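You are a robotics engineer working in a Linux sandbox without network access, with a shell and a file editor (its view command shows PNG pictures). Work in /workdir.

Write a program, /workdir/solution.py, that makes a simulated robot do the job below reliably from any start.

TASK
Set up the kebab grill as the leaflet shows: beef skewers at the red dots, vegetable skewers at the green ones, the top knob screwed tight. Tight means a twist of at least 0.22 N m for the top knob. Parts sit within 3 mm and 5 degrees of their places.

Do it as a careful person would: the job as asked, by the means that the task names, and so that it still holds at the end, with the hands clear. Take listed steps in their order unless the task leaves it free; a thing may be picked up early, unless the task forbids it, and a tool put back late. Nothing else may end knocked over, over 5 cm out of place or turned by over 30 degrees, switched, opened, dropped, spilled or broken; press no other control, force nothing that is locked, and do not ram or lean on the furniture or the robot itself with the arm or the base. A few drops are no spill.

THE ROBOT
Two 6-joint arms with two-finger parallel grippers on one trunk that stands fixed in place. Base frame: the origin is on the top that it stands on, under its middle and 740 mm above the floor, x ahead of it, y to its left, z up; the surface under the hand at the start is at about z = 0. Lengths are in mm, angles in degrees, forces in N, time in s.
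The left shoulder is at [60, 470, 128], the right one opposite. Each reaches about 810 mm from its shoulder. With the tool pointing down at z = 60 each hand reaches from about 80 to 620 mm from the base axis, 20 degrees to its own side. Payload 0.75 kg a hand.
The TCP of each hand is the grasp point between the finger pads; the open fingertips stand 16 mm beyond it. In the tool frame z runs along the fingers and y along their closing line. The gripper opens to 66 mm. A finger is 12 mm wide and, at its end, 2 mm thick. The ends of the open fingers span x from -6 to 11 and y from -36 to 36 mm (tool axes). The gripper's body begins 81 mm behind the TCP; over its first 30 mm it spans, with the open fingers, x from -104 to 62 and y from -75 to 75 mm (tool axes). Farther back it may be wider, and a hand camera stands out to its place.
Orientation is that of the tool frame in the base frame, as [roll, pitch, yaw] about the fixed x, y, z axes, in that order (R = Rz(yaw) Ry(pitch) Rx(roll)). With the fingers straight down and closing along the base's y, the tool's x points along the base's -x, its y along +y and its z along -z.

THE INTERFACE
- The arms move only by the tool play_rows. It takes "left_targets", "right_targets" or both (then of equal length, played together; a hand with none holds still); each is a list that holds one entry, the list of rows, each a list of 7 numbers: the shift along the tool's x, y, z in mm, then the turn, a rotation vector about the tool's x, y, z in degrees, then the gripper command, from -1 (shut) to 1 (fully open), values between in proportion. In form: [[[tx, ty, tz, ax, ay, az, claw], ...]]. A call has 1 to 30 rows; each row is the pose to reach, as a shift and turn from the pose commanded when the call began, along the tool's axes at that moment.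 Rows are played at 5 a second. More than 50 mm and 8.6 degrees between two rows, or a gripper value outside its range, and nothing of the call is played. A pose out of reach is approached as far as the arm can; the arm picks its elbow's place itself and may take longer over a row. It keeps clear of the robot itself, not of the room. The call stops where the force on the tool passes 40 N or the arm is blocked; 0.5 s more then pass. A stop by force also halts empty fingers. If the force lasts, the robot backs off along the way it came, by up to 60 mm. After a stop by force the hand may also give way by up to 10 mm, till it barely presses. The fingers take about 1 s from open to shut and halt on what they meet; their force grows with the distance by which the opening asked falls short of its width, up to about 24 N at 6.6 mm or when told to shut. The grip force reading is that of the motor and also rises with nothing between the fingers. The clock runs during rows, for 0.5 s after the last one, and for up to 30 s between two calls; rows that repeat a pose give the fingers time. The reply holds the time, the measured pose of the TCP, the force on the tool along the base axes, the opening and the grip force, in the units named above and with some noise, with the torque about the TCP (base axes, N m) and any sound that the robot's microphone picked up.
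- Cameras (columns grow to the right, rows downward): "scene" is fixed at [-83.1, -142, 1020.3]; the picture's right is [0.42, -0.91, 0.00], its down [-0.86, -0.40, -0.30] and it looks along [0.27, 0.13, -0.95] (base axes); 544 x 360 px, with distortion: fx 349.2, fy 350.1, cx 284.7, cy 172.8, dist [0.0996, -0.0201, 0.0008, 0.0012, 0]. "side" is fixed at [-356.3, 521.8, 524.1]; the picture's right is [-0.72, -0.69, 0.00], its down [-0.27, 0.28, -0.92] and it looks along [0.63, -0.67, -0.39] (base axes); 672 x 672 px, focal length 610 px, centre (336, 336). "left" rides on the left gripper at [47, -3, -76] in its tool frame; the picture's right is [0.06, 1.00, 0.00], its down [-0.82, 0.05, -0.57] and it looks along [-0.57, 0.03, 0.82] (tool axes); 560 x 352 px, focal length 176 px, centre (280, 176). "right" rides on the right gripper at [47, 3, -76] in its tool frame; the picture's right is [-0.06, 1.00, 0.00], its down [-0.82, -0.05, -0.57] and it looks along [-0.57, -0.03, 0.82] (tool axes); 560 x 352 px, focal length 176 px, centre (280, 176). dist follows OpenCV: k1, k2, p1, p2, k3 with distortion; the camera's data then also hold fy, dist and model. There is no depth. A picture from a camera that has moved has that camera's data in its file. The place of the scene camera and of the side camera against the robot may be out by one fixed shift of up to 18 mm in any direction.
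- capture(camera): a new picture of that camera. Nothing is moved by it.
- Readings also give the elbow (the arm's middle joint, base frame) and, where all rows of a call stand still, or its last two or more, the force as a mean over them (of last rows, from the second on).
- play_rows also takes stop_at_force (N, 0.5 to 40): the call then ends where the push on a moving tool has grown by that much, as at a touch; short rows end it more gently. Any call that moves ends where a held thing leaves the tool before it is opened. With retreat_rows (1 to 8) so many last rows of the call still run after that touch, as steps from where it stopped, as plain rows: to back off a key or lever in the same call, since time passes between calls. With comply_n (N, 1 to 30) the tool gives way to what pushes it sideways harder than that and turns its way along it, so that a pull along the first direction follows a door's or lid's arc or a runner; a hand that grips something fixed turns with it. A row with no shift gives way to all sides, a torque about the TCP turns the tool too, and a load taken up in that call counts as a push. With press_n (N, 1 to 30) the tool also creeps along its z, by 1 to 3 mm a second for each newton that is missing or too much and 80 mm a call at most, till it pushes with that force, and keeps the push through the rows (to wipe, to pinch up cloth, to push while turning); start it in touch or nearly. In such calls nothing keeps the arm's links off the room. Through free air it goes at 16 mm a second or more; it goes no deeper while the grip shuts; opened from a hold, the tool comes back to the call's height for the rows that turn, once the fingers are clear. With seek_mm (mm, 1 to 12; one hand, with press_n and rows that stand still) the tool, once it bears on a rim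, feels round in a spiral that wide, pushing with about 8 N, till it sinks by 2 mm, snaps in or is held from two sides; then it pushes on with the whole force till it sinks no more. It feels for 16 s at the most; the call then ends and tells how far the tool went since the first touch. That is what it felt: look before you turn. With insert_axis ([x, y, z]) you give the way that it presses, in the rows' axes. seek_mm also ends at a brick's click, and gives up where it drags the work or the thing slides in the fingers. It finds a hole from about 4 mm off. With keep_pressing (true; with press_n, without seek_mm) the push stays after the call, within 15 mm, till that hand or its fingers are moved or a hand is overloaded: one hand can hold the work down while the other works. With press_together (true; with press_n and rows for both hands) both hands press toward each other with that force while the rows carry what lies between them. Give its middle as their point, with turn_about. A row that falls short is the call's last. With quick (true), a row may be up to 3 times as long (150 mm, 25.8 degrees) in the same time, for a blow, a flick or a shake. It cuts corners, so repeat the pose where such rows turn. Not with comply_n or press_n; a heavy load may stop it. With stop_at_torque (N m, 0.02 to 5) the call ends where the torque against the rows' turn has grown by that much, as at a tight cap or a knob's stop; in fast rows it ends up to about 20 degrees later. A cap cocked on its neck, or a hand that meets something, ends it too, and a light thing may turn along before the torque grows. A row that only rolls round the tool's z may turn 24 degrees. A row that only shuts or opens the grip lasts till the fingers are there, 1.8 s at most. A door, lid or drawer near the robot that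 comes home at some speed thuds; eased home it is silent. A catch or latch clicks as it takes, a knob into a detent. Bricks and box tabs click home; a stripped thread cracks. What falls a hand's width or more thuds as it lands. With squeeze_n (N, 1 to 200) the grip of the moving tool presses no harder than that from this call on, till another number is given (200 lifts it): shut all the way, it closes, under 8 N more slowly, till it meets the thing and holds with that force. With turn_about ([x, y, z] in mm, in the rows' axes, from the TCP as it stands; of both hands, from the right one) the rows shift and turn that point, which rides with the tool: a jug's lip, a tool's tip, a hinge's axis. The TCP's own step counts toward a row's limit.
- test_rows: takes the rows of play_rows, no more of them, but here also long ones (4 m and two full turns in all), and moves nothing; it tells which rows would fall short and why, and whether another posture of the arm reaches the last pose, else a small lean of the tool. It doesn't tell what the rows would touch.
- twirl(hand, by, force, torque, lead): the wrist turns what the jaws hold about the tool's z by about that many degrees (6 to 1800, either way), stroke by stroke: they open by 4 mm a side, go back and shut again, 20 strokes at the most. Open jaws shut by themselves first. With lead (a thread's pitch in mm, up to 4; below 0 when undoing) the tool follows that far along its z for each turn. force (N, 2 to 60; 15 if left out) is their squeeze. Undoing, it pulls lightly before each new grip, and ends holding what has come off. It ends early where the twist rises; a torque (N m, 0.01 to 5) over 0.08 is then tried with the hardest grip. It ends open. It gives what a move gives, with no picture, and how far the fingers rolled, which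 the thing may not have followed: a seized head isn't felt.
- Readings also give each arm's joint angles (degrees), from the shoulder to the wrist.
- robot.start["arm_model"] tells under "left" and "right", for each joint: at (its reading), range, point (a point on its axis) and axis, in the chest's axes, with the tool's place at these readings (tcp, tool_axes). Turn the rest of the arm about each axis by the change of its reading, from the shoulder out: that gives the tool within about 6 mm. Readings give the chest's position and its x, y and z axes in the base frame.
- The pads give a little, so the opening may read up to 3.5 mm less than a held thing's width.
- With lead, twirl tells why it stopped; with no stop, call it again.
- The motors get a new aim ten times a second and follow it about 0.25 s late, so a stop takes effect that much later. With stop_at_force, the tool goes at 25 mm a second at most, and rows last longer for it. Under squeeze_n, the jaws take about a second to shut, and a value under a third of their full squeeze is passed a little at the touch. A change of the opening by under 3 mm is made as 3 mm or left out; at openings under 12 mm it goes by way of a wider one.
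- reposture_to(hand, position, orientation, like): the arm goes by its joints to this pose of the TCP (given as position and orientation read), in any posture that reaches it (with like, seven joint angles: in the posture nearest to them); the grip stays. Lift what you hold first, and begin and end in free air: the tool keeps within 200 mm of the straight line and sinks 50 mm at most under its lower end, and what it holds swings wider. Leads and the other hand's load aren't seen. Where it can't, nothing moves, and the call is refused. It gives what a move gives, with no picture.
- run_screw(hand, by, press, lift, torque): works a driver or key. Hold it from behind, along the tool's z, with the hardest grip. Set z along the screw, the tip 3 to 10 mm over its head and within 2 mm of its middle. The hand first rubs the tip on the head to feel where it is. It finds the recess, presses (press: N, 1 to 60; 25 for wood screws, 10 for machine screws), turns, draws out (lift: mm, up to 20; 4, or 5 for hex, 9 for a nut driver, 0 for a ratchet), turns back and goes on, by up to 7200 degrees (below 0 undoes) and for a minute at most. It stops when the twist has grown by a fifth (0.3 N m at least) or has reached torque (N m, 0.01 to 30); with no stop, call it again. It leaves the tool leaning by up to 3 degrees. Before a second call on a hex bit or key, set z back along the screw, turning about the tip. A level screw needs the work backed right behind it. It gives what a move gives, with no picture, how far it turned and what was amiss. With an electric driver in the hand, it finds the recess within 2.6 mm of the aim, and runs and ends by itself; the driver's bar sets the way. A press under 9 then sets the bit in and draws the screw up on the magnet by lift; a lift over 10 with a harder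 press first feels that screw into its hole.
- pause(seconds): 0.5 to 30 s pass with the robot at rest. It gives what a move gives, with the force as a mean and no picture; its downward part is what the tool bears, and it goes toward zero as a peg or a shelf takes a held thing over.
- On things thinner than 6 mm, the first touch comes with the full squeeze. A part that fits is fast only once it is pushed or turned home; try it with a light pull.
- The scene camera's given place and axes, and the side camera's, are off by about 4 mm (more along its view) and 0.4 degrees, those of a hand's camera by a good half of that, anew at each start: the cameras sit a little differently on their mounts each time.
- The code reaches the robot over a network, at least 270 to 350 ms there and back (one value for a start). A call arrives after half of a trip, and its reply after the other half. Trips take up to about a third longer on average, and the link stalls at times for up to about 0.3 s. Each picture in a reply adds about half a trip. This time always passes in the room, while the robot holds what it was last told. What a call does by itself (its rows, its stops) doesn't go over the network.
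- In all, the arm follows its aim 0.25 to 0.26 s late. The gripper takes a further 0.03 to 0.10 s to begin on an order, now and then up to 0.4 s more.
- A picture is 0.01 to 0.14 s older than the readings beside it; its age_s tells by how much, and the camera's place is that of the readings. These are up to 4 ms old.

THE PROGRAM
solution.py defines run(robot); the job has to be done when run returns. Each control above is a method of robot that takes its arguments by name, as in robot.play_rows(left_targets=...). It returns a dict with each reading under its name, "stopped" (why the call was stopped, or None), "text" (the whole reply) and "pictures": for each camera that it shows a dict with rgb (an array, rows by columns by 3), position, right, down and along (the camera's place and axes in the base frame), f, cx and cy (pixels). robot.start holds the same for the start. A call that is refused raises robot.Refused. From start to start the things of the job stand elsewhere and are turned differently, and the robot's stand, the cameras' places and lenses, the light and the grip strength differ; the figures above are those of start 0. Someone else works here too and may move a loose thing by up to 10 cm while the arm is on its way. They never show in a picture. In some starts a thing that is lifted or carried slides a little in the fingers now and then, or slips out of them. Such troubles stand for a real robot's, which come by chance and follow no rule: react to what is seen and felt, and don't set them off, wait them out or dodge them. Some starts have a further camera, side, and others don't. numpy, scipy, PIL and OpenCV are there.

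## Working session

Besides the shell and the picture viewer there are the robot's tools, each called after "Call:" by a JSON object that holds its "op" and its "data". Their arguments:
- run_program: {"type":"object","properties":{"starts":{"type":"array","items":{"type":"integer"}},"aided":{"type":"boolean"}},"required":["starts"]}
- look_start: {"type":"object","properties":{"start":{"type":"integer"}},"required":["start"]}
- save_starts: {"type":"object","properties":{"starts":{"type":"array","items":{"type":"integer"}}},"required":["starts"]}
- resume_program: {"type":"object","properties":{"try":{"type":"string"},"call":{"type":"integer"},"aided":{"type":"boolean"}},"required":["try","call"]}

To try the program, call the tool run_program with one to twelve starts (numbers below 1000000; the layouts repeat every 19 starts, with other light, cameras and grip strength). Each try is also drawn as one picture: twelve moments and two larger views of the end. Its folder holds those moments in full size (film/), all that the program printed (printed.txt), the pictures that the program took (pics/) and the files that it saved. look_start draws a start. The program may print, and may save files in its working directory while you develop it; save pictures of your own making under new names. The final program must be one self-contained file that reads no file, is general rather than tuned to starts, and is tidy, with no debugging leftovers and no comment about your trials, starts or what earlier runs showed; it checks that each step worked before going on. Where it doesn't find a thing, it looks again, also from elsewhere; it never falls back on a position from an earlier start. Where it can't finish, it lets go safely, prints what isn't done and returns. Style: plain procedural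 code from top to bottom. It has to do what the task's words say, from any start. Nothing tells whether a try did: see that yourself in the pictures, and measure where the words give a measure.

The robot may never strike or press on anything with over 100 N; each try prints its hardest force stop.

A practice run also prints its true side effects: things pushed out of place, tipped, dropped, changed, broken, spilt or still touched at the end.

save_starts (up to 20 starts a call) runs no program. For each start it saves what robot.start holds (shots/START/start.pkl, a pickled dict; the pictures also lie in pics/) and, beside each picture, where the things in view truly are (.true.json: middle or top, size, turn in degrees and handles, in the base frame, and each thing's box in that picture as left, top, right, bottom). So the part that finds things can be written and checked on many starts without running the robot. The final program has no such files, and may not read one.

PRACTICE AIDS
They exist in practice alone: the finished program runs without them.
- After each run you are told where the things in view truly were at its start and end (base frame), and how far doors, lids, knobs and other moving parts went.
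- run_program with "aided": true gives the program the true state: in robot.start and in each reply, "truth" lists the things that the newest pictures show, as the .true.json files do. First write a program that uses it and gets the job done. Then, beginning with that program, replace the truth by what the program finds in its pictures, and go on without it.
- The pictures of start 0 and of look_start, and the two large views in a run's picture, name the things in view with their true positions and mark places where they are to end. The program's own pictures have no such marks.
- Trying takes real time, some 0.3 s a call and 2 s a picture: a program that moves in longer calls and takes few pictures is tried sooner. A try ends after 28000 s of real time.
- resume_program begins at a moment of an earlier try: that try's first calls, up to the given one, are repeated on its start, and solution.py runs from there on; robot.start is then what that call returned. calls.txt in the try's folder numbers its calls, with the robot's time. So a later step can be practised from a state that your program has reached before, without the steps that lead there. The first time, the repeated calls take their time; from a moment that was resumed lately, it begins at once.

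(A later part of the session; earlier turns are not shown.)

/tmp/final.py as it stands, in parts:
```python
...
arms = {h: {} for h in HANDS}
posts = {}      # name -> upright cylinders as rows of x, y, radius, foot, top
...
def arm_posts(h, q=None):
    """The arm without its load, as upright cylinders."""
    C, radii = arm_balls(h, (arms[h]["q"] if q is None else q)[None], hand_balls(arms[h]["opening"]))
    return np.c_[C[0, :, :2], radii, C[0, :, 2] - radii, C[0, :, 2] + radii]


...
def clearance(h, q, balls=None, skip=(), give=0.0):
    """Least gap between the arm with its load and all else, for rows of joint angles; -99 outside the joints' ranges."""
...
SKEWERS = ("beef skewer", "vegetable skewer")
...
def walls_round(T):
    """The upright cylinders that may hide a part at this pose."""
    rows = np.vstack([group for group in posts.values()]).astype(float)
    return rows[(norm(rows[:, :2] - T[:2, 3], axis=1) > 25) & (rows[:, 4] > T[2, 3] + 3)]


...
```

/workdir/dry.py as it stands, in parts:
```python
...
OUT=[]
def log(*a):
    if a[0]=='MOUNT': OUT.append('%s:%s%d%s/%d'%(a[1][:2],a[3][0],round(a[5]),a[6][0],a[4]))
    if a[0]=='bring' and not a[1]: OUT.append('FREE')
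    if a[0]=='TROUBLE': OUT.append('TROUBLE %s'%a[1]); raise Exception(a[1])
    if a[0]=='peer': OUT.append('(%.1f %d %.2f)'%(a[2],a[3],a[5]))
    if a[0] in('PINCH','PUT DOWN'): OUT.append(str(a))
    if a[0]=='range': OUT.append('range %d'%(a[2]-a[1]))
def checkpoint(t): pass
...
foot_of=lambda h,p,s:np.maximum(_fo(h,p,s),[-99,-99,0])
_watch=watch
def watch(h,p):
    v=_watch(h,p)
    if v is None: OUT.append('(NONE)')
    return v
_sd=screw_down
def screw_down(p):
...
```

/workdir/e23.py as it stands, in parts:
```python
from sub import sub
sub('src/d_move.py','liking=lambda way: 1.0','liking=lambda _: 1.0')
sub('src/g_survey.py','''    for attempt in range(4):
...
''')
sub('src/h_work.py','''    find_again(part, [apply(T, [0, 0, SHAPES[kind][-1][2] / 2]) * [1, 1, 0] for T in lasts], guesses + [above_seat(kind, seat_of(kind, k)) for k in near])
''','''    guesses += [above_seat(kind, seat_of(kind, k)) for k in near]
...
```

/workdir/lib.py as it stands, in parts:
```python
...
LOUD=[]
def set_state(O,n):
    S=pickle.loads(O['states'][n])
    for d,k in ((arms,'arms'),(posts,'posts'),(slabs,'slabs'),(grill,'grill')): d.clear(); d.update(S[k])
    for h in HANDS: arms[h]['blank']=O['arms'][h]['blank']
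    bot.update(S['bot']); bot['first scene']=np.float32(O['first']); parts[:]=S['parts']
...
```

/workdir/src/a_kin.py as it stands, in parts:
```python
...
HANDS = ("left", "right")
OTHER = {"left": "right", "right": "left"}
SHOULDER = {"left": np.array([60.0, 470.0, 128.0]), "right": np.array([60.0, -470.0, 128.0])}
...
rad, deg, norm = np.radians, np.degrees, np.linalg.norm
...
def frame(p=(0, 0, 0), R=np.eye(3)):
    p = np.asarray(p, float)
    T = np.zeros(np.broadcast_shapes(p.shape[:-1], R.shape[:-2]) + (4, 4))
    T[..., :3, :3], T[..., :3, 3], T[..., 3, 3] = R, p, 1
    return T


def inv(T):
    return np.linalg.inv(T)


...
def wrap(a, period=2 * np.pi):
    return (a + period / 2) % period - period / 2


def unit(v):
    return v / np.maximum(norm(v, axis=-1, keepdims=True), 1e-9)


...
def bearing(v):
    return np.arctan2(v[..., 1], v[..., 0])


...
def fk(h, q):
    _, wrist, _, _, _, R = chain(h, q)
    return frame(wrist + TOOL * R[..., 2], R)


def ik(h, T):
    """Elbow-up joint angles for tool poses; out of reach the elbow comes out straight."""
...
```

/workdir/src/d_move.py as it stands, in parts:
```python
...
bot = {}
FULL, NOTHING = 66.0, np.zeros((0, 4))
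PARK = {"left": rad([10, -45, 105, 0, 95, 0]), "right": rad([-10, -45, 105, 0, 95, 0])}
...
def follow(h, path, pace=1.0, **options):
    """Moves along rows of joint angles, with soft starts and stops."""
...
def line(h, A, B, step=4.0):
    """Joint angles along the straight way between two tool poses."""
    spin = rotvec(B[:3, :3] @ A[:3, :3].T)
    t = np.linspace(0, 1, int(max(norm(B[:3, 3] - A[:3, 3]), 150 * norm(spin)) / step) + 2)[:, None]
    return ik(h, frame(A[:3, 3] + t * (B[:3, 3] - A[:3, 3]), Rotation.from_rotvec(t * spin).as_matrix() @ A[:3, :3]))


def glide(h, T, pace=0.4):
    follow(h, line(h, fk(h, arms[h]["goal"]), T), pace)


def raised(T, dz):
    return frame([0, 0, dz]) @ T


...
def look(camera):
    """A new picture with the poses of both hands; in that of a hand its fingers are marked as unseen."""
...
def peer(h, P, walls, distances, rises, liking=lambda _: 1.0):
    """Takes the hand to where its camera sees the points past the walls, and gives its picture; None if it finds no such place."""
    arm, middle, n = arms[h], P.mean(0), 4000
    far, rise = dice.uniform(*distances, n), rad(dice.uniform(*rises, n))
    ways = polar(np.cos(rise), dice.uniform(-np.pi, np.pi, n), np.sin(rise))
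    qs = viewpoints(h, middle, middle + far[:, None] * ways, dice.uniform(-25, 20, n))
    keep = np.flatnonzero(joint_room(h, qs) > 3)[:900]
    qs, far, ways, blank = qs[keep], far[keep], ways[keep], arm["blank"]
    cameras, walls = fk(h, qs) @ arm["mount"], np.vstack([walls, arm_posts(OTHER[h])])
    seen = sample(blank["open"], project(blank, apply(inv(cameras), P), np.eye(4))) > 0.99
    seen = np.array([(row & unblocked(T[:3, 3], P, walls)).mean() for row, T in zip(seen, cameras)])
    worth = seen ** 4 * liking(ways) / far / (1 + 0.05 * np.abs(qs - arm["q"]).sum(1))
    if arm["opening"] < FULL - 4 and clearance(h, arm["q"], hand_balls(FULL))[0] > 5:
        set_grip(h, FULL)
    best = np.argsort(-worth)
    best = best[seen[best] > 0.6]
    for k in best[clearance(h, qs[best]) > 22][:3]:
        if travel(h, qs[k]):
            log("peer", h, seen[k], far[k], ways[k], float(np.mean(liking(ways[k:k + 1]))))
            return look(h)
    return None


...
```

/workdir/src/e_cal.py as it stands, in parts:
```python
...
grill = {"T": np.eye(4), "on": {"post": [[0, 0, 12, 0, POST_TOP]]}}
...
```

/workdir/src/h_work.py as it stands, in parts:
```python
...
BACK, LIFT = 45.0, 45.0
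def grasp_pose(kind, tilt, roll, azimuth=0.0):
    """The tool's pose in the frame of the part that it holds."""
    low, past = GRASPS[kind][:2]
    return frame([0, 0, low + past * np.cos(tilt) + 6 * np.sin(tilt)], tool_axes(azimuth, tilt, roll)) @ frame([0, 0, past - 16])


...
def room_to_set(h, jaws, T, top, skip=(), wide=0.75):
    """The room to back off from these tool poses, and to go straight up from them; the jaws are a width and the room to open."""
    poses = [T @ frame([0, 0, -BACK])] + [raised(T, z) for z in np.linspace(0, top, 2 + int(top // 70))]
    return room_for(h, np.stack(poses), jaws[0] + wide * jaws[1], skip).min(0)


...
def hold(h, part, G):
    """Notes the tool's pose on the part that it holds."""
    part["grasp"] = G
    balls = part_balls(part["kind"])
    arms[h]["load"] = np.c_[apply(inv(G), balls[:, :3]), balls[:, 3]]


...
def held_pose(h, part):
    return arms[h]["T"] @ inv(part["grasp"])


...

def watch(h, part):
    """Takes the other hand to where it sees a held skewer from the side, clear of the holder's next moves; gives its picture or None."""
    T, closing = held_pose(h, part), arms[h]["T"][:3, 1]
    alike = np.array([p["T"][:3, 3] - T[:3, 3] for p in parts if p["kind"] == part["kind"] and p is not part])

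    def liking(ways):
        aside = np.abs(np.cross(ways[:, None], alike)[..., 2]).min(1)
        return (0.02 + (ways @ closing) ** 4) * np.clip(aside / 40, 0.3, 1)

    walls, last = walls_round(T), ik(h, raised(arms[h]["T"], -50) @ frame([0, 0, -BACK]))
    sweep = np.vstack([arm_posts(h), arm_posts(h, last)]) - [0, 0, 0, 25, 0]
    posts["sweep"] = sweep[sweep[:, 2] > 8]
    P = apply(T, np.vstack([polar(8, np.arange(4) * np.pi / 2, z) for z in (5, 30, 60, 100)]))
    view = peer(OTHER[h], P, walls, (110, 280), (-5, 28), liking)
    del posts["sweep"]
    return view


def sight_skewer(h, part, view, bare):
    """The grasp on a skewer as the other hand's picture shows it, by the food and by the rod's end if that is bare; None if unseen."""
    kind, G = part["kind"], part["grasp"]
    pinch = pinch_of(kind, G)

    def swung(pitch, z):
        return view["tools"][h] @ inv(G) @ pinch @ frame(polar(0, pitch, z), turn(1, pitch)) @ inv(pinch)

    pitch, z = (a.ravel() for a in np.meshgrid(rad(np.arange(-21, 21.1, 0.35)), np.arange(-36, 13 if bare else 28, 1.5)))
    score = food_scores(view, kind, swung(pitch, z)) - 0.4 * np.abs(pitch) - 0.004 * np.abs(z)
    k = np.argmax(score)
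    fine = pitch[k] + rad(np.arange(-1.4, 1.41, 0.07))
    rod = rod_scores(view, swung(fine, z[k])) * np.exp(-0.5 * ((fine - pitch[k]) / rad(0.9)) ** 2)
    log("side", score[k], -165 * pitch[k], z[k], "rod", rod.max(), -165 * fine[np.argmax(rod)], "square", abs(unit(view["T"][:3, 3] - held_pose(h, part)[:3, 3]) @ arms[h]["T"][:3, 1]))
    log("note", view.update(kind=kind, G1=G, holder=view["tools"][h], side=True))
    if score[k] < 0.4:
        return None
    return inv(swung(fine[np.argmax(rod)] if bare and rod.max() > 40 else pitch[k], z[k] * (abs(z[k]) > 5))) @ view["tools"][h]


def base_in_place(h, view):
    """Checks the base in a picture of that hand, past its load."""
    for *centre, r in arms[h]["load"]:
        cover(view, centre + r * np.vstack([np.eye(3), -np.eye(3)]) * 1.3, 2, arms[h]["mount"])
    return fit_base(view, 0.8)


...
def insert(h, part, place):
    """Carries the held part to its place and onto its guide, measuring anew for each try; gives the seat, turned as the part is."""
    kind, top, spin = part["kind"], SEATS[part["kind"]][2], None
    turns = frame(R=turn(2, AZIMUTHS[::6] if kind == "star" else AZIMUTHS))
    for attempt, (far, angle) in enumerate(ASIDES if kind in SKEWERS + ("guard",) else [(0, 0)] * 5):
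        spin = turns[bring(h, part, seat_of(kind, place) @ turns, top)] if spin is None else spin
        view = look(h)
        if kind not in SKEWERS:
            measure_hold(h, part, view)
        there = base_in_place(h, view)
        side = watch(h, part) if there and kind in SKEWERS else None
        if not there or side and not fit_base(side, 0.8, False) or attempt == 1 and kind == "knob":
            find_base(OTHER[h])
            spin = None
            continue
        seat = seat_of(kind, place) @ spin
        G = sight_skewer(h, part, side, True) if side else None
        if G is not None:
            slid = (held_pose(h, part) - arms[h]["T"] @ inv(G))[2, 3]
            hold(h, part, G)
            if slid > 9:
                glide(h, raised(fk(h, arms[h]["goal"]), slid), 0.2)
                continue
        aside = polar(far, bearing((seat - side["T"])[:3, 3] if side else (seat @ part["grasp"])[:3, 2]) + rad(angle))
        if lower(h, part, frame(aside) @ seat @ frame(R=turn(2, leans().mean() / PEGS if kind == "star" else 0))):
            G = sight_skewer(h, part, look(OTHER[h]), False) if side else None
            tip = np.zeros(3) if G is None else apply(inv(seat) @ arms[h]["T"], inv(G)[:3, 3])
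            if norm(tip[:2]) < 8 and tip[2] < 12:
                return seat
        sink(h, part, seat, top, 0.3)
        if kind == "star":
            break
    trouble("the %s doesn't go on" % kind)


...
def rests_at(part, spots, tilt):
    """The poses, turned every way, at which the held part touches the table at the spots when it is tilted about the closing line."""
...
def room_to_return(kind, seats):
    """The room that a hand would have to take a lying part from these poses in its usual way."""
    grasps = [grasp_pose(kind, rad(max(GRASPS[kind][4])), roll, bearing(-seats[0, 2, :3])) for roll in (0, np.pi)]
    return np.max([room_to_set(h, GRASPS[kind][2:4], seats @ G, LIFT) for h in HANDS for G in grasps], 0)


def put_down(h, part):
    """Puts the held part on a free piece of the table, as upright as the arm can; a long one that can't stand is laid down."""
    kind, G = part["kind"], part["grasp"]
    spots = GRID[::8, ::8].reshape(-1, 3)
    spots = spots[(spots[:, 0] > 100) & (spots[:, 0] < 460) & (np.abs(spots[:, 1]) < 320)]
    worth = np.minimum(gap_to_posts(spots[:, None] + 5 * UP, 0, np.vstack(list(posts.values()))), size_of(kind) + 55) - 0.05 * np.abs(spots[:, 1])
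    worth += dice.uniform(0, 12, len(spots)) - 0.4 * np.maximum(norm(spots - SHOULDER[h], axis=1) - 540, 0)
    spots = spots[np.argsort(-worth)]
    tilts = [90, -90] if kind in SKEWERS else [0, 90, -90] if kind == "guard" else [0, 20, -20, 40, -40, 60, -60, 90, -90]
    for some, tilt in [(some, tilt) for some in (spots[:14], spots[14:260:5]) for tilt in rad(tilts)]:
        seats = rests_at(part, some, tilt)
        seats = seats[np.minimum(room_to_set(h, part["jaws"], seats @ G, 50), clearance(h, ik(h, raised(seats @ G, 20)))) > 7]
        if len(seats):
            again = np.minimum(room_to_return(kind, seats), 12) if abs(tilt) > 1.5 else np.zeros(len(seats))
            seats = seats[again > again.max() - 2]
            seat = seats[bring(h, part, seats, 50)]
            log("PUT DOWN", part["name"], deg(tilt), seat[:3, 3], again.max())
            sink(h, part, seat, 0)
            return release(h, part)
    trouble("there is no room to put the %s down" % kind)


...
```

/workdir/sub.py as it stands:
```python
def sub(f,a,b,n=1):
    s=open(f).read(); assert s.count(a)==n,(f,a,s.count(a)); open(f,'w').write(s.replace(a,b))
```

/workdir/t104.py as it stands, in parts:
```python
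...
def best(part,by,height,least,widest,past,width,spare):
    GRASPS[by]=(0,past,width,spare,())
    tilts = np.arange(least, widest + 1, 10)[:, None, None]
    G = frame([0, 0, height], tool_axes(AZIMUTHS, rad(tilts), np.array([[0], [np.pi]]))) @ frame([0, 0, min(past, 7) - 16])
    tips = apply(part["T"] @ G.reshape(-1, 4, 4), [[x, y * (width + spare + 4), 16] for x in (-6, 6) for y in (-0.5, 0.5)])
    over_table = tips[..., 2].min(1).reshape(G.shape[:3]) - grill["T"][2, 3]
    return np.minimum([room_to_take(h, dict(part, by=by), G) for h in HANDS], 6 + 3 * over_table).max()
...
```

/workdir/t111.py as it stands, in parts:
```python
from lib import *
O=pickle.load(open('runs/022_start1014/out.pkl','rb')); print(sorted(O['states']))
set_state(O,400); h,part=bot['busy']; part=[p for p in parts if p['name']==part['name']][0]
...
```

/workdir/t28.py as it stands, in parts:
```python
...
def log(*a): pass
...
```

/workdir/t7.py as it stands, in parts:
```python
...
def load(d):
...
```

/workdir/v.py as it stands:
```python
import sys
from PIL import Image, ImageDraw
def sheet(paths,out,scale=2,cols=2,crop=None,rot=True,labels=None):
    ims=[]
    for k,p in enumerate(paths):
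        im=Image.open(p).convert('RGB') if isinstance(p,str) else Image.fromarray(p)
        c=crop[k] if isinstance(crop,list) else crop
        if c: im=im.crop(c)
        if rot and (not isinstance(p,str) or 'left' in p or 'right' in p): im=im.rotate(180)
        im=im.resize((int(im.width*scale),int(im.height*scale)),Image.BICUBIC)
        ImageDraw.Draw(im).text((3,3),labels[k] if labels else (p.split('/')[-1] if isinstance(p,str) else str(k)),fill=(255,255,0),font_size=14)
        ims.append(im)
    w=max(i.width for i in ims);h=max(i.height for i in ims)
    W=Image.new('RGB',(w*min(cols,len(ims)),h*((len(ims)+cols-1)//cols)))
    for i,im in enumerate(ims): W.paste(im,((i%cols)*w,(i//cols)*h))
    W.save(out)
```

```bash
cd /workdir && cat > t112.py <<'EOF'
from lib import *
rows=[]
for d in sorted(glob.glob('runs/02[012]_*')):
    O=pickle.load(open(d+'/out.pkl','rb'))
    V={v['n']:v for v in O['views']}
    L=open(d+'/log.txt').read().splitlines()
    for i,l in enumerate(L):
        w=l.split()
        if len(w)>4 and w[3]=='MOUNT': cur=l; att=0
        if len(w)>4 and w[3]=='side' and att==0:
            att=1; v=V[int(w[2][1:])]
            if 'G1' not in v: continue
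            T=v['holder']@inv(v['G1']); eye=v['T'][:3,3]; B=O['grill']['T'][:3,3]
            sh=bearing(SHOULDER[v['hand']]-T[:3,3])
            f=lambda a,p=2*np.pi:deg(wrap(a-sh,p))
            s=1 if v['hand']=='right' else -1
            rows.append((d[5:],cur.split()[4][:4],cur.split()[7],v['hand'],s*f(bearing(eye-T[:3,3])),s*f(bearing(v['holder'][:3,1]),np.pi),s*f(bearing(B-T[:3,3])),float(w[11]),norm((SHOULDER[v['hand']]-T[:3,3])[:2])))
A=np.array([r[4:] for r in rows])
print('eye bearing vs shoulder pct',np.percentile(A[:,0],[0,2,10,25,50,75,90,98,100]))
print('closing pct',np.percentile(A[:,1],[0,2,10,25,50,75,90,98,100]))
for r in rows:
    if r[7]<0.8 or (r[0] in('020_start305','021_start1008') and r[2]=='2'): print('%s %s pl%s %s eye %.0f closing %.0f guard %.0f sq %.2f dist %.0f'%r)
EOF
python t112.py; cat t28.py | head -60
```

```text
eye bearing vs shoulder pct [-94.87 -65.6  -46.36 -34.39 -16.5   58.66  86.96 104.07 113.98]
closing pct [-89.61 -87.63 -68.68 -41.51 -22.57  10.05  60.2   80.68  89.53]
020_start301 vege pl0 right eye 91 closing -45 guard -64 sq 0.68 dist 567
020_start301 vege pl2 right eye -43 closing 6 guard 44 sq 0.64 dist 585
020_start302 beef pl3 right eye -61 closing -79 guard 103 sq 0.79 dist 495
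020_start302 vege pl0 right eye 111 closing -47 guard -67 sq 0.73 dist 532
020_start302 vege pl2 right eye -41 closing 3 guard 43 sq 0.68 dist 552
020_start305 vege pl2 right eye 4 closing -0 guard 40 sq 0.99 dist 643
020_start311 beef pl1 right eye -31 closing 7 guard -2 sq 0.78 dist 630
020_start311 vege pl0 right eye 91 closing -37 guard -57 sq 0.52 dist 600
020_start312 vege pl2 right eye -46 closing -81 guard 39 sq 0.70 dist 631
020_start315 vege pl0 right eye 101 closing -32 guard -52 sq 0.59 dist 571
020_start315 vege pl2 right eye -28 closing 7 guard 58 sq 0.77 dist 564
020_start316 vege pl0 right eye 91 closing -36 guard -55 sq 0.57 dist 555
020_start316 vege pl2 right eye -30 closing 13 guard 54 sq 0.72 dist 555
021_start1000 vege pl0 right eye 106 closing -36 guard -54 sq 0.73 dist 554
021_start1001 vege pl4 left eye -64 closing -33 guard 27 sq 0.75 dist 565
021_start1001 vege pl0 right eye 93 closing -70 guard -33 sq 0.76 dist 609
021_start1003 vege pl2 right eye -16 closing 26 guard 66 sq 0.69 dist 602
021_start1004 beef pl1 right eye -38 closing 0 guard -9 sq 0.71 dist 605
021_start1004 beef pl3 right eye -66 closing -87 guard 100 sq 0.77 dist 530
021_start1004 vege pl0 right eye 88 closing -45 guard -65 sq 0.64 dist 568
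021_start1004 vege pl2 right eye -41 closing 5 guard 43 sq 0.64 dist 586
021_start1005 vege pl0 right eye 96 closing -47 guard -66 sq 0.78 dist 533
021_start1005 vege pl2 right eye -42 closing 3 guard 43 sq 0.70 dist 553
021_start1007 vege pl0 right eye 114 closing -19 guard -50 sq 0.61 dist 514
021_start1008 vege pl2 right eye 4 closing -0 guard 40 sq 0.96 dist 642
021_start1010 vege pl0 right eye 88 closing -31 guard -51 sq 0.42 dist 583
022_start1012 beef pl3 right eye -57 closing -75 guard 104 sq 0.78 dist 486
022_start1012 vege pl0 right eye 104 closing -42 guard -63 sq 0.78 dist 530
022_start1014 beef pl1 right eye -30 closing 7 guard -3 sq 0.77 dist 630
022_start1016 vege pl2 right eye -36 closing -56 guard 65 sq 0.79 dist 569
022_start1018 vege pl0 right eye 95 closing -32 guard -53 sq 0.58 dist 570
022_start1018 vege pl2 right eye -26 closing 7 guard 58 sq 0.74 dist 564
022_start1019 vege pl0 right eye 93 closing -36 guard -56 sq 0.53 dist 553
022_start1022 vege pl2 right eye -19 closing 25 guard 65 sq 0.64 dist 603
022_start1023 beef pl1 right eye -38 closing 0 guard -8 sq 0.76 dist 603
022_start1023 beef pl3 right eye -65 closing -86 guard 105 sq 0.73 dist 526
022_start1023 vege pl0 right eye 95 closing -44 guard -66 sq 0.70 dist 566
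022_start1023 vege pl2 right eye -43 closing 5 guard 44 sq 0.63 dist 585
# planning over all layouts with the true places
exec(open('lib.py').read()); exec(open('fake.py').read())
K={'heater collar':'collar','heater guard':'guard','drip cup':'cup','top star':'star','beef skewer':'beef skewer','vegetable skewer':'vegetable skewer'}
def setup(s):
    posts.clear(); slabs.clear(); parts.clear(); grill['on']={"post": [[0, 0, 12, 0, POST_TOP]]}
    R=Fake(s); wake(R); stand_clear(); del slabs['tall']; beware()
    slabs['leaflet']=frame([490,-180,0],turn(1,rad(28)))@frame([100,0,160]),np.array([100,230,170])
    seen=[]
    for t in truth(s):
        c=np.array(t['centre'][:2]+[0.])
        if any(n==t['name'] and norm(c-p)<10 for n,p in seen): continue
        seen.append((t['name'],c))
        if 'base' in t['name']: grill['T']=frame(c,turn(2,dice.uniform(0,2)))
        elif t['name'] in K: add_part(K[t['name']],frame(c+UP*(12 if 'skewer' in t['name'] else 0)))
    add_part('knob',frame([430,-110,0])); mark_base()
    posts['rack']=np.array([[*p['T'][:2,3],11,0,38] for p in parts if p['kind'] in SKEWERS])
    return R
def log(*a): pass
if __name__=='__main__':
  for s in map(int,sys.argv[1:]):
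    setup(s); out=[]; t0=time.time()
    for kind,ks in (('collar',[None]),('guard',[None]),('cup',range(6)),(SKEWERS[0],(1,3,5)),(SKEWERS[1],(0,2,4)),('star',[None]),('knob',[None])):
        seats=[seat_of(kind,k) for k in ks]
        while seats:
            loose=[p for p in parts if p['kind']==kind and not p['placed']]
            if not loose: break
            seat,part,h,G,room=choose_move(loose,seats); seats=[x for x in seats if x is not seat]; part['placed']=True
            out.append('%s:%s%d%s/%d'%(kind[:2],h[0],round(deg(np.arccos(-G[2,2]))),'u' if G[2,0]<0 else 'o',room))
            grill["on"][part["name"]] = [[*apply(inv(grill["T"]), seat[:3, 3])[:2], r, SEATS[kind][0] + foot, SEATS[kind][0] + top] for r, foot, top in SHAPES[kind]]; mark_base()
    print(s,' '.join(out),'%.0fs'%(time.time()-t0),flush=True)
```

```bash
cd /workdir && cat > e24.py <<'EOF'
from sub import sub
f='src/h_work.py'
sub(f,'''def watch(h, part):
    """Takes the other hand to where it sees a held skewer from the side, clear of the holder's next moves; gives its picture or None."""
    T, closing''','''def watch(h, part, over, square):
    """The other hand's picture of a held skewer, at least so squarely from the side; None if there is no such view.

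    That hand keeps clear of the holder's way down from the given pose over the cup."""
    T, closing''')
sub(f,'''        return (0.02 + (ways @ closing) ** 4) * np.clip(aside / 40, 0.3, 1)

    walls, last = walls_round(T), ik(h, raised(arms[h]["T"], -50) @ frame([0, 0, -BACK]))
    sweep = np.vstack([arm_posts(h), arm_posts(h, last)]) - [0, 0, 0, 25, 0]
''','''        return (ways @ closing) ** 4 * (np.abs(ways @ closing) > square) * np.clip(aside / 40, 0.3, 1)

    walls, last = walls_round(T) + [0, 0, 12, 0, 0], raised(over, -50) @ frame([0, 0, -BACK])
    sweep = np.vstack([arm_posts(h, ik(h, pose)) for pose in (arms[h]["T"], over, last)]) - [0, 0, 0, 25, 0]
''')
sub(f,'''    del posts["sweep"]
    return view

''','''    del posts["sweep"]
    return view


def show_skewer(h, part, over):
    """A picture from the side of a skewer held over its cup; where other parts are in the way, it is held farther out for that."""
    outward, out = unit((held_pose(h, part) - grill["T"])[:3, 3] * [1, 1, 0]), 0
    for far, square in ((0, 0.8), (60, 0.8), (35, 0.75), (60, 0.55), (35, 0.55), (0, 0.4)):
        if far != out:
            path = line(h, frame(out * outward) @ over, frame(far * outward) @ over)
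            if far > out and clearance(h, path).min() < min(clearance(h, path[0])[0] - 2, 12):
                continue
            follow(h, path, 0.3)
            out = far
        view = watch(h, part, over, square)
        if view:
            break
    log("shown", out, square, view is not None)
    if out:
        glide(h, over, 0.3)
    return view

''')
sub(f,'''        there = base_in_place(h, view)
        side = watch(h, part) if there and kind in SKEWERS else None
''','''        there, over = base_in_place(h, view), fk(h, arms[h]["goal"])
        side = show_skewer(h, part, over) if there and kind in SKEWERS else None
''')
sub(f,'''            G = sight_skewer(h, part, look(OTHER[h]), False) if side else None
''','''            if side:
                side = look(OTHER[h]) if norm((side["tools"][h] - over)[:2, 3]) < 20 else watch(h, part, over, 0.65)
            G = sight_skewer(h, part, side, False) if side else None
''')
sub('src/d_move.py','''    best = best[seen[best] > 0.6]
''','''    best = best[(seen[best] > 0.6) & (worth[best] > 0)]
''')
sub(f,'''    tilts = [90, -90] if kind in SKEWERS else [0, 90, -90] if kind == "guard" else [0, 20, -20, 40, -40, 60, -60, 90, -90]
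    for some, tilt in [(some, tilt) for some in (spots[:14], spots[14:260:5]) for tilt in rad(tilts)]:
        seats = rests_at(part, some, tilt)
        seats = seats[np.minimum(room_to_set(h, part["jaws"], seats @ G, 50), clearance(h, ik(h, raised(seats @ G, 20)))) > 7]
        if len(seats):
            again = np.minimum(room_to_return(kind, seats), 12) if abs(tilt) > 1.5 else np.zeros(len(seats))
            seats = seats[again > again.max() - 2]
''','''    tilts = [90, 78, 66, 50] if kind in SKEWERS else [0, 90, 75] if kind == "guard" else [0, 20, 40, 60, 90]
    for some, tilt in [(some, s * rad(a)) for some in (spots[:14], spots[14:260:5]) for a in tilts for s in (1, -1) if a or s > 0]:
        seats = rests_at(part, some, tilt)
        fits = np.minimum(room_to_set(h, part["jaws"], seats @ G, 50), clearance(h, ik(h, raised(seats @ G, 20)))) > 7
        if fits.any():
            lying = rests_at(part, some, np.sign(tilt) * np.pi / 2)[fits]
            again = np.minimum(room_to_return(kind, lying), 12) if abs(tilt) > 1.1 else np.zeros(fits.sum())
            seats = seats[fits][again > again.max() - 2]
''')
s=open('dry.py').read()
s=s.replace('''_watch=watch
def watch(h,p):
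    v=_watch(h,p)
    if v is None: OUT.append('(NONE)')
    return v
''','').replace("    if a[0]=='range'","    if a[0]=='shown': OUT.append('<%d %.2f %s>'%a[1:])\n    if a[0]=='range'")
open('dry.py','w').write(s)
EOF
python e24.py && nproc && free -g | head -2 && time (for s in 0 1 2 3 4 5 6 7 8 9 10 11 12 13 14 15 16 17 18; do echo $s; done | xargs -P $(nproc) -n 1 timeout 500 python dry.py > /tmp/dry.txt 2>&1); grep -v ^MB /tmp/dry.txt | sed 's/co:.*cu:[^ ]* be/be/; s/st:.*//' | cut -c1-520
```

```text
2
               total        used        free      shared  buff/cache   available
Mem:               3           0           3           0           0           3
0 be:l35u/19 (1.0 153 0.96) <0 0.80 True> be:l25u/20 (1.0 164 0.93) <0 0.80 True> be:l25u/22 (1.0 277 0.32) <35 0.75 True> (1.0 194 0.10) ve:r45u/20 (0.8 176 0.68) <0 0.80 True> ve:l25u/19 (1.0 190 0.96) <0 0.80 True> ve:l25u/21 (1.0 244 0.87) <60 0.80 True> (1.0 162 0.64) (1.0 196 0.64) 
1 be:l25u/18 (1.0 269 0.19) <0 0.80 True> be:l25u/18 (1.0 166 0.61) <0 0.80 True> be:l25u/22 (1.0 145 0.98) <0 0.80 True> ve:l25u/16 (1.0 164 0.95) <0 0.80 True> ve:l25u/19 (1.0 276 0.42) <60 0.80 True> ve:l25u/19 (1.0 210 0.99) <0 0.80 True> (1.0 165 0.64) (1.0 148 0.64) 
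2 be:l25u/18 (1.0 232 0.43) <0 0.80 True> be:l25u/21 (1.0 150 0.89) <0 0.80 True> be:l25u/18 (1.0 178 0.48) <0 0.80 True> ve:l25u/16 (1.0 154 0.99) <0 0.80 True> ve:l25u/19 (1.0 202 0.93) <0 0.80 True> ve:l25u/19 (1.0 222 0.97) <60 0.80 True> (1.0 179 0.64) (1.0 210 0.64) 
3 be:l35u/18 (1.0 185 0.82) <0 0.80 True> be:l25u/20 (1.0 242 0.85) <60 0.80 True> (1.0 238 0.55) be:l25u/20 (0.8 221 0.42) <60 0.80 True> (1.0 184 0.11) ve:l35u/11 (1.0 196 0.88) <0 0.80 True> ve:l25u/19 (1.0 180 0.84) <0 0.80 True> ve:l25u/27 (1.0 253 0.84) <60 0.80 True> (1.0 182 0.64) (1.0 166 0.59) 
4 be:l25u/18 (1.0 227 0.13) <0 0.80 True> be:l25u/18 (1.0 178 1.00) <0 0.80 True> be:l25u/22 (1.0 151 0.99) <0 0.80 True> ve:l25u/16 (1.0 143 0.91) <0 0.80 True> ve:l25u/19 (1.0 196 0.97) <0 0.80 True> ve:l25u/19 (1.0 256 1.00) <60 0.80 True> (1.0 154 0.64) (1.0 210 0.64) 
6 be:l25u/18 (1.0 261 0.73) <60 0.80 True> (0.9 202 0.05) be:l25u/22 (1.0 154 1.00) <0 0.80 True> be:l25u/25 (0.9 151 0.58) <0 0.80 True> ve:l25u/13 (1.0 177 1.00) <0 0.80 True> ve:l25u/19 (1.0 196 0.93) <0 0.80 True> ve:l25u/19 (0.8 206 0.49) <0 0.80 True> (1.0 149 0.64) (1.0 161 0.43) 
5 be:l35u/19 (1.0 185 0.88) <0 0.80 True> be:l25u/20 (1.0 167 0.66) <0 0.80 True> be:l25u/18 (1.0 208 0.19) <0 0.80 True> ve:l35u/12 (1.0 235 0.77) <0 0.80 True> ve:l25u/19 (1.0 182 0.86) <0 0.80 True> ve:l25u/22 <0 0.40 False> (1.0 167 0.64) (1.0 174 0.63) 
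7 be:l25u/18 (1.0 193 0.48) <0 0.80 True> be:l25u/18 (1.0 169 0.91) <0 0.80 True> be:l25u/18 (1.0 279 0.53) <60 0.80 True> (0.8 265 0.23) ve:l25u/12 (1.0 182 0.87) <0 0.80 True> ve:l25u/19 (1.0 209 0.90) <0 0.80 True> ve:l25u/21 (1.0 261 0.89) <60 0.80 True> (1.0 161 0.64) (1.0 190 0.35) 
8 be:l25u/18 (1.0 243 0.24) <0 0.80 True> be:l25u/22 (1.0 180 0.91) <0 0.80 True> be:l25u/20 (1.0 166 0.48) <0 0.80 True> ve:l25u/16 (1.0 161 0.97) <0 0.80 True> ve:l25u/19 (1.0 187 0.99) <0 0.80 True> ve:l25u/19 (1.0 239 0.97) <60 0.80 True> (1.0 149 0.64) (1.0 201 0.57) 
9 be:l25u/18 (1.0 217 0.82) <0 0.80 True> be:l25u/22 (1.0 177 0.95) <0 0.80 True> be:l25u/24 (1.0 259 0.62) <60 0.80 True> (1.0 214 0.07) ve:l25u/12 (1.0 198 0.89) <0 0.80 True> ve:l25u/19 (1.0 247 0.60) <60 0.80 True> ve:l25u/19 (1.0 175 0.98) <0 0.80 True> (1.0 137 0.64) (1.0 122 0.64) 
10 be:l25u/18 (1.0 206 0.28) <0 0.80 True> be:l25u/18 (1.0 165 0.65) <0 0.80 True> be:l25u/23 (1.0 268 0.63) <60 0.80 True> (1.0 202 0.12) ve:l25u/16 (1.0 166 0.92) <0 0.80 True> ve:l25u/19 (1.0 193 0.98) <0 0.80 True> ve:l25u/19 (1.0 222 0.97) <60 0.80 True> (1.0 173 0.64) (1.0 207 0.49) 
11 be:l25u/18 (1.0 266 0.79) <60 0.80 True> (0.9 224 0.22) be:l25u/19 (1.0 150 0.89) <0 0.80 True> be:l25u/24 (1.0 267 0.43) <60 0.80 True> (0.9 258 0.17) ve:l25u/12 (1.0 192 0.90) <0 0.80 True> ve:l25u/19 (1.0 170 0.86) <0 0.80 True> ve:l25u/25 (0.8 256 0.53) <35 0.75 True> (1.0 180 0.64) (1.0 230 0.61) 
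12 be:l35u/18 (1.0 153 0.96) <0 0.80 True> be:l25u/21 (0.9 161 0.78) <0 0.80 True> be:l25u/23 (1.0 205 0.98) <0 0.80 True> ve:r55u/20 (1.0 220 0.87) <60 0.80 True> (0.6 208 0.27) ve:l25u/19 (1.0 181 0.93) <0 0.80 True> ve:l25u/23 (1.0 203 0.93) <60 0.80 True> (1.0 237 0.62) (1.0 170 0.64) (1.0 247 0.53) 
13 be:l25u/18 (1.0 179 0.97) <0 0.80 True> be:l25u/20 (1.0 170 0.99) <0 0.80 True> be:l25u/23 (1.0 194 0.57) <60 0.80 True> (0.8 276 0.24) ve:l25u/12 (1.0 186 0.81) <0 0.80 True> ve:l25u/19 (1.0 197 0.93) <0 0.80 True> ve:l25u/22 (1.0 203 0.78) <60 0.80 True> (1.0 143 0.64) (1.0 251 0.64) 
14 be:l25u/18 (1.0 267 0.65) <60 0.80 True> (0.6 239 0.09) be:l25u/21 (1.0 154 1.00) <0 0.80 True> be:l25u/23 (1.0 173 0.24) <0 0.80 True> ve:l25u/12 (1.0 188 0.89) <0 0.80 True> ve:l25u/19 (1.0 196 0.93) <0 0.80 True> ve:l25u/19 (1.0 227 0.80) <60 0.80 True> (1.0 137 0.64) (1.0 190 0.47) 
15 be:l25u/18 (1.0 234 0.14) <0 0.80 True> be:l25u/22 (1.0 161 0.98) <0 0.80 True> be:l25u/21 (1.0 161 0.97) <0 0.80 True> ve:l25u/16 (1.0 167 0.99) <0 0.80 True> ve:l25u/19 (1.0 231 0.83) <60 0.80 True> ve:l25u/19 (1.0 203 0.90) <0 0.80 True> (1.0 176 0.64) (1.0 228 0.54) 
16 be:l25u/18 (1.0 171 0.75) <0 0.80 True> be:l25u/18 (1.0 155 0.94) <0 0.80 True> be:l25u/21 (1.0 240 0.43) <0 0.80 True> ve:r45u/20 (1.0 225 0.76) <60 0.80 True> (0.8 208 0.39) ve:l25u/19 (1.0 185 0.92) <0 0.80 True> ve:l25u/22 (1.0 215 0.78) <60 0.80 True> (1.0 246 0.61) (1.0 178 0.64) (1.0 200 0.64) 
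18 be:l25u/18 (1.0 244 0.47) <0 0.80 True> be:l25u/22 (1.0 161 0.97) <0 0.80 True> be:l25u/24 (0.8 166 0.40) <0 0.80 True> ve:l25u/16 (1.0 154 0.91) <0 0.80 True> ve:l25u/19 (1.0 186 0.92) <0 0.80 True> ve:l25u/19 (1.0 212 1.00) <60 0.80 True> (1.0 151 0.64) (1.0 158 0.36) 
17 be:l35u/19 (1.0 153 0.96) <0 0.80 True> be:l25u/20 (1.0 186 0.63) <0 0.80 True> be:l25u/18 (1.0 277 0.39) <60 0.80 True> (1.0 182 0.16) ve:r45u/20 (1.0 212 0.56) <0 0.80 True> ve:l25u/19 (1.0 202 0.93) <0 0.80 True> ve:l25u/21 (1.0 261 0.94) <60 0.80 True> (1.0 161 0.64) (1.0 143 0.53) 
real	8m51.181s
user	16m21.557s
sys	0m37.647s
```

```bash
cd /workdir && cat > t113.py <<'EOF'
import glob
n=0; vals=[]
for d in sorted(glob.glob('runs/0[12]*_*')):
    try: L=[l for l in open(d+'/log.txt').read().splitlines() if 'note None' not in l]
    except Exception: continue
    for i,l in enumerate(L[:-1]):
        w=l.split()
        if len(w)>4 and w[3]=='side' and '  at -' in L[i-1]:
            n+=1; vals.append(abs(float(w[5])))
            if ' at 42' in L[i+1]: print(d,L[i-1],'|',l)
import numpy as np; print(n,np.percentile(vals,[50,90,99,100]))
EOF
python t113.py | cut -c1-220
cat > e25.py <<'EOF'
from sub import sub
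f='src/h_work.py'
sub(f,'''walls_round(T) + [0, 0, 12, 0, 0], raised''','''walls_round(T) + [0, 0, 12 * (square > 0.5), 0, 0], raised''')
sub(f,'''((0, 0.8), (60, 0.8), (35, 0.75), (60, 0.55), (35, 0.55), (0, 0.4))''','''((0, 0.8), (60, 0.8), (35, 0.75), (60, 0.55), (60, 0.4), (35, 0.4), (0, 0.3))''')
sub(f,'''            if norm(tip[:2]) < 8 and tip[2] < 12:''','''            if norm(tip[:2]) < 12 and tip[2] < 12:''')
EOF
cat > t114.py <<'EOF'
from lib import *
O=pickle.load(open('runs/022_start1014/out.pkl','rb'))
LOUD.append(1)
def bring(h,part,seats,top): print('seats',len(seats)); return 0
def sink(*a): pass
def release(*a): pass
set_state(O,400); h,part=bot['busy']; part=[p for p in parts if p['name']==part['name']][0]
arms[OTHER[h]]['q']=PARK[OTHER[h]]
t0=time.time(); put_down(h,part); print(time.time()-t0)
for tilt in (15,25,35,45,55):
  for roll in (0,np.pi):
    for h in HANDS:
        hold(h,part,grasp_pose(part['kind'],rad(tilt),roll)); arms[OTHER[h]]['q']=PARK[OTHER[h]]; arms[OTHER[h]]['load']=NOTHING; arms[h]['opening']=8.6
        print(tilt,roll>0,h,end=' ')
        try: put_down(h,part)
        except RuntimeError as e: print(e)
EOF
python t114.py 2>&1 | grep -v ^seats
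```

```text
375 [ 1.01    5.04    8.3226 12.1   ]
bring True 26.846183490167082 [-118.45    6.64  121.11   45.29   76.11   50.65]
Traceback (most recent call last):
  File "<string>", line 473, in call
KeyError: 'robot'

During handling of the above exception, another exception occurred:

Traceback (most recent call last):
  File "/workdir/t114.py", line 9, in <module>
    t0=time.time(); put_down(h,part); print(time.time()-t0)
                    ~~~~~~~~^^^^^^^^
  File "<string>", line 2145, in put_down
  File "<string>", line 1630, in bring
  File "<string>", line 599, in travel
  File "<string>", line 540, in follow
  File "<string>", line 503, in play
  File "<string>", line 474, in call
KeyError: 'robot'
```

```bash
cd /workdir && sed -i 's/< 12 and tip\[2\] < 12/< 13 and tip[2] < 12/' e25.py && python e25.py && sed -i "1s/.*/exec(open('lib.py').read())/" t114.py && python t114.py 2>&1 | grep -v ^seats | cut -c1-150
```

```text
PUT DOWN beef skewer 1 78.0 [200.36  73.34   8.66] 12.0
0.31752896308898926
15 False left seats 13
PUT DOWN beef skewer 1 66.0 [201.55  90.32   3.03] 12.0
15 False right seats 78
PUT DOWN beef skewer 1 66.0 [  53.21 -140.      3.03] 12.0
15 True left seats 6
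PUT DOWN beef skewer 1 -78.0 [207.32  88.22   8.66] 12.0
15 True right seats 65
PUT DOWN beef skewer 1 -78.0 [  47.08 -140.      8.66] 12.0
25 False left seats 11
PUT DOWN beef skewer 1 78.0 [207.32  88.22   8.66] 12.0
25 False right seats 74
PUT DOWN beef skewer 1 78.0 [  67.08 -140.      8.66] 12.0
25 True left seats 12
PUT DOWN beef skewer 1 -78.0 [207.32  88.22   8.66] 12.0
25 True right seats 76
PUT DOWN beef skewer 1 -78.0 [  27.08 -160.      8.66] 12.0
35 False left seats 12
PUT DOWN beef skewer 1 78.0 [207.32  88.22   8.66] 12.0
35 False right seats 87
PUT DOWN beef skewer 1 78.0 [  47.08 -120.      8.66] 12.0
35 True left seats 3
PUT DOWN beef skewer 1 -90.0 [209.27  67.51  15.2 ] 12.0
35 True right seats 69
PUT DOWN beef skewer 1 -90.0 [  65.  -160.    15.2] 12.0
45 False left seats 12
PUT DOWN beef skewer 1 90.0 [209.27  87.51  15.2 ] 12.0
45 False right seats 78
PUT DOWN beef skewer 1 90.0 [  65.  -180.    15.2] 12.0
45 True left seats 7
PUT DOWN beef skewer 1 -90.0 [209.27  87.51  15.2 ] 12.0
45 True right seats 84
PUT DOWN beef skewer 1 -90.0 [  45.  -120.    15.2] 12.0
55 False left seats 14
PUT DOWN beef skewer 1 90.0 [209.27  87.51  15.2 ] 12.0
55 False right seats 97
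PUT DOWN beef skewer 1 90.0 [  45.  -180.    15.2] 12.0
55 True left seats 16
PUT DOWN beef skewer 1 -90.0 [192.77  38.94  15.2 ] 12.0
55 True right seats 108
PUT DOWN beef skewer 1 -90.0 [  45.  -120.    15.2] 12.0
```

```bash
cd /workdir && cat dig.py | head -30; for s in 1012 1013 1015 1016 1017 1018 1019 1020 1021 1022 1023; do echo == $s; awk '/MOUNT/{if(m)printf "%s:%d/%d ",m,n,w; m=substr($5,1,2); n=$1-last; c=$1; w=0; last=$1} /wiggle/{w++} /TROUBLE|TRUE|FIND BASE|PUT DOWN|PINCH/{printf "[%s %s %s %s] ",$4,$5,$6,$7} END{print ""}' runs/022_start$s/log.txt | cut -c1-700; done
```

```text
import re,sys
for d in sys.argv[2:]:
    L=open(d+'/log.txt').read().split('MOUNT ')[1:]
    for b in L:
        if not re.search(sys.argv[1],b.split('\n')[0]): continue
        ls=b.split('\n'); w=ls[0].split('[')[0].split(); out='%s %s%s@%s %s%s%s/%s'%(d.split('start')[-1],w[0][:2],w[-6],w[-5][0],w[-4][0],w[-2][:2],w[-1][0],w[-3].split('.')[0])
        for l in ls[1:]:
            w=l.split()
            if len(w)<4: continue
            r=re.sub(r'\s+',' ',' '.join(w[3:])).replace('[ ','[').replace(' ]',']'); nums=re.findall(r'-?\d+\.?\d*',r)
            if w[3]=='locate': out+=' L%s(%.0f)'%(nums[1][1:],sum(float(x)**2 for x in nums[2:4])**.5)
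            elif w[3]=='hold': out+=' H%s[%s %s %s]'%(nums[0][1:],nums[1],nums[3],nums[5])
            elif w[3]=='side': out+=' %s S%s[%s z%s|%.0f %s q%s]'%(w[2],nums[0][1:],nums[1][:-1],nums[2][:-3],float(nums[3]),nums[4][:-1],nums[5][:-1])
            elif w[3]=='at': out+=' %.0f'%float(nums[3])
            elif w[3]=='wiggle': out+=' w%.0f'%float(nums[1])
            elif w[3]=='bring' and w[4]=='False': out+=' FREE'
            elif w[3]=='LEFT': out+=' | %s LEFT%s(%s %s %s)'%(w[2],nums[1][1:],*nums[2:5])+(' %s'%nums[5] if 'star' in r else '')
            elif w[3] in('TROUBLE','FIND','PINCH','PUT'): out+=' | '+w[2]+' '+r[:40]
        print(out)
== 1012
co:57/0 gu:28/1 cu:35/0 cu:24/0 cu:21/1 cu:26/0 cu:25/0 cu:19/0 be:21/0 be:29/0 be:28/0 ve:24/0 ve:29/0 ve:30/0 st:42/0 
== 1013
co:50/0 gu:31/2 cu:35/3 cu:30/0 cu:20/0 cu:20/0 cu:20/0 cu:23/0 be:20/0 be:31/0 be:31/0 ve:28/0 ve:28/0 ve:26/0 ve:64/0 st:28/0 
== 1015
co:50/0 gu:30/1 cu:31/0 cu:19/0 cu:21/0 cu:24/0 cu:21/0 cu:22/0 be:21/0 be:29/0 be:41/0 ve:24/0 ve:28/0 ve:30/0 st:34/1 
== 1016
co:54/0 gu:32/1 cu:31/0 cu:26/0 cu:23/0 cu:21/0 cu:18/0 cu:20/0 be:20/0 be:26/0 be:28/0 ve:49/0 ve:25/0 ve:28/0 be:41/0 st:21/0 
== 1017
co:52/0 gu:33/2 cu:34/0 cu:24/0 cu:23/0 cu:20/0 cu:25/0 cu:23/0 be:19/0 be:28/0 be:30/0 ve:34/0 ve:41/0 ve:25/0 st:51/0 
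== 1018
co:54/0 gu:30/4 cu:39/0 cu:20/0 [TROUBLE the cup isn't] cu:23/0 cu:12/0 cu:21/0 cu:20/0 cu:21/0 be:19/0 be:27/0 be:29/0 ve:26/0 ve:27/0 ve:28/0 be:46/0 st:31/0 
== 1019
co:49/0 gu:31/2 cu:40/0 cu:21/0 cu:24/0 cu:19/0 cu:22/0 cu:21/0 be:22/0 be:26/0 be:29/0 ve:29/0 ve:30/0 ve:27/0 st:42/0 
== 1020
co:52/0 gu:27/1 cu:38/0 cu:25/0 cu:24/0 cu:25/1 cu:26/0 cu:22/0 be:22/0 be:34/0 be:29/0 ve:24/0 ve:29/0 [TROUBLE a move was] ve:30/0 ve:21/0 st:30/1 
== 1021
co:54/0 gu:29/1 cu:34/0 cu:22/0 cu:21/0 cu:22/0 [TROUBLE the cup isn't] cu:19/0 cu:12/0 cu:22/0 be:20/0 be:31/0 be:45/0 ve:28/0 ve:28/0 ve:26/0 be:32/0 ve:17/0 st:22/0 
== 1022
co:53/0 gu:32/6 cu:44/0 cu:24/0 cu:19/0 [TROUBLE a move was] cu:24/0 cu:20/0 cu:20/1 [PINCH cup 2 20] [PINCH cup 2 52] [PUT DOWN cup 2] cu:24/0 cu:21/0 be:22/0 be:39/0 be:30/0 ve:31/0 ve:48/0 ve:31/0 ve:38/0 ve:20/0 st:18/0 
== 1023
co:55/0 gu:32/3 [TROUBLE the cup isn't] cu:35/0 cu:14/0 cu:20/0 cu:21/0 cu:22/0 cu:19/0 cu:23/0 be:20/0 be:32/0 be:51/0 ve:42/0 ve:61/0 ve:46/0 be:46/0 be:21/0 be:26/0 ve:22/0 be:22/0 st:22/3 
```

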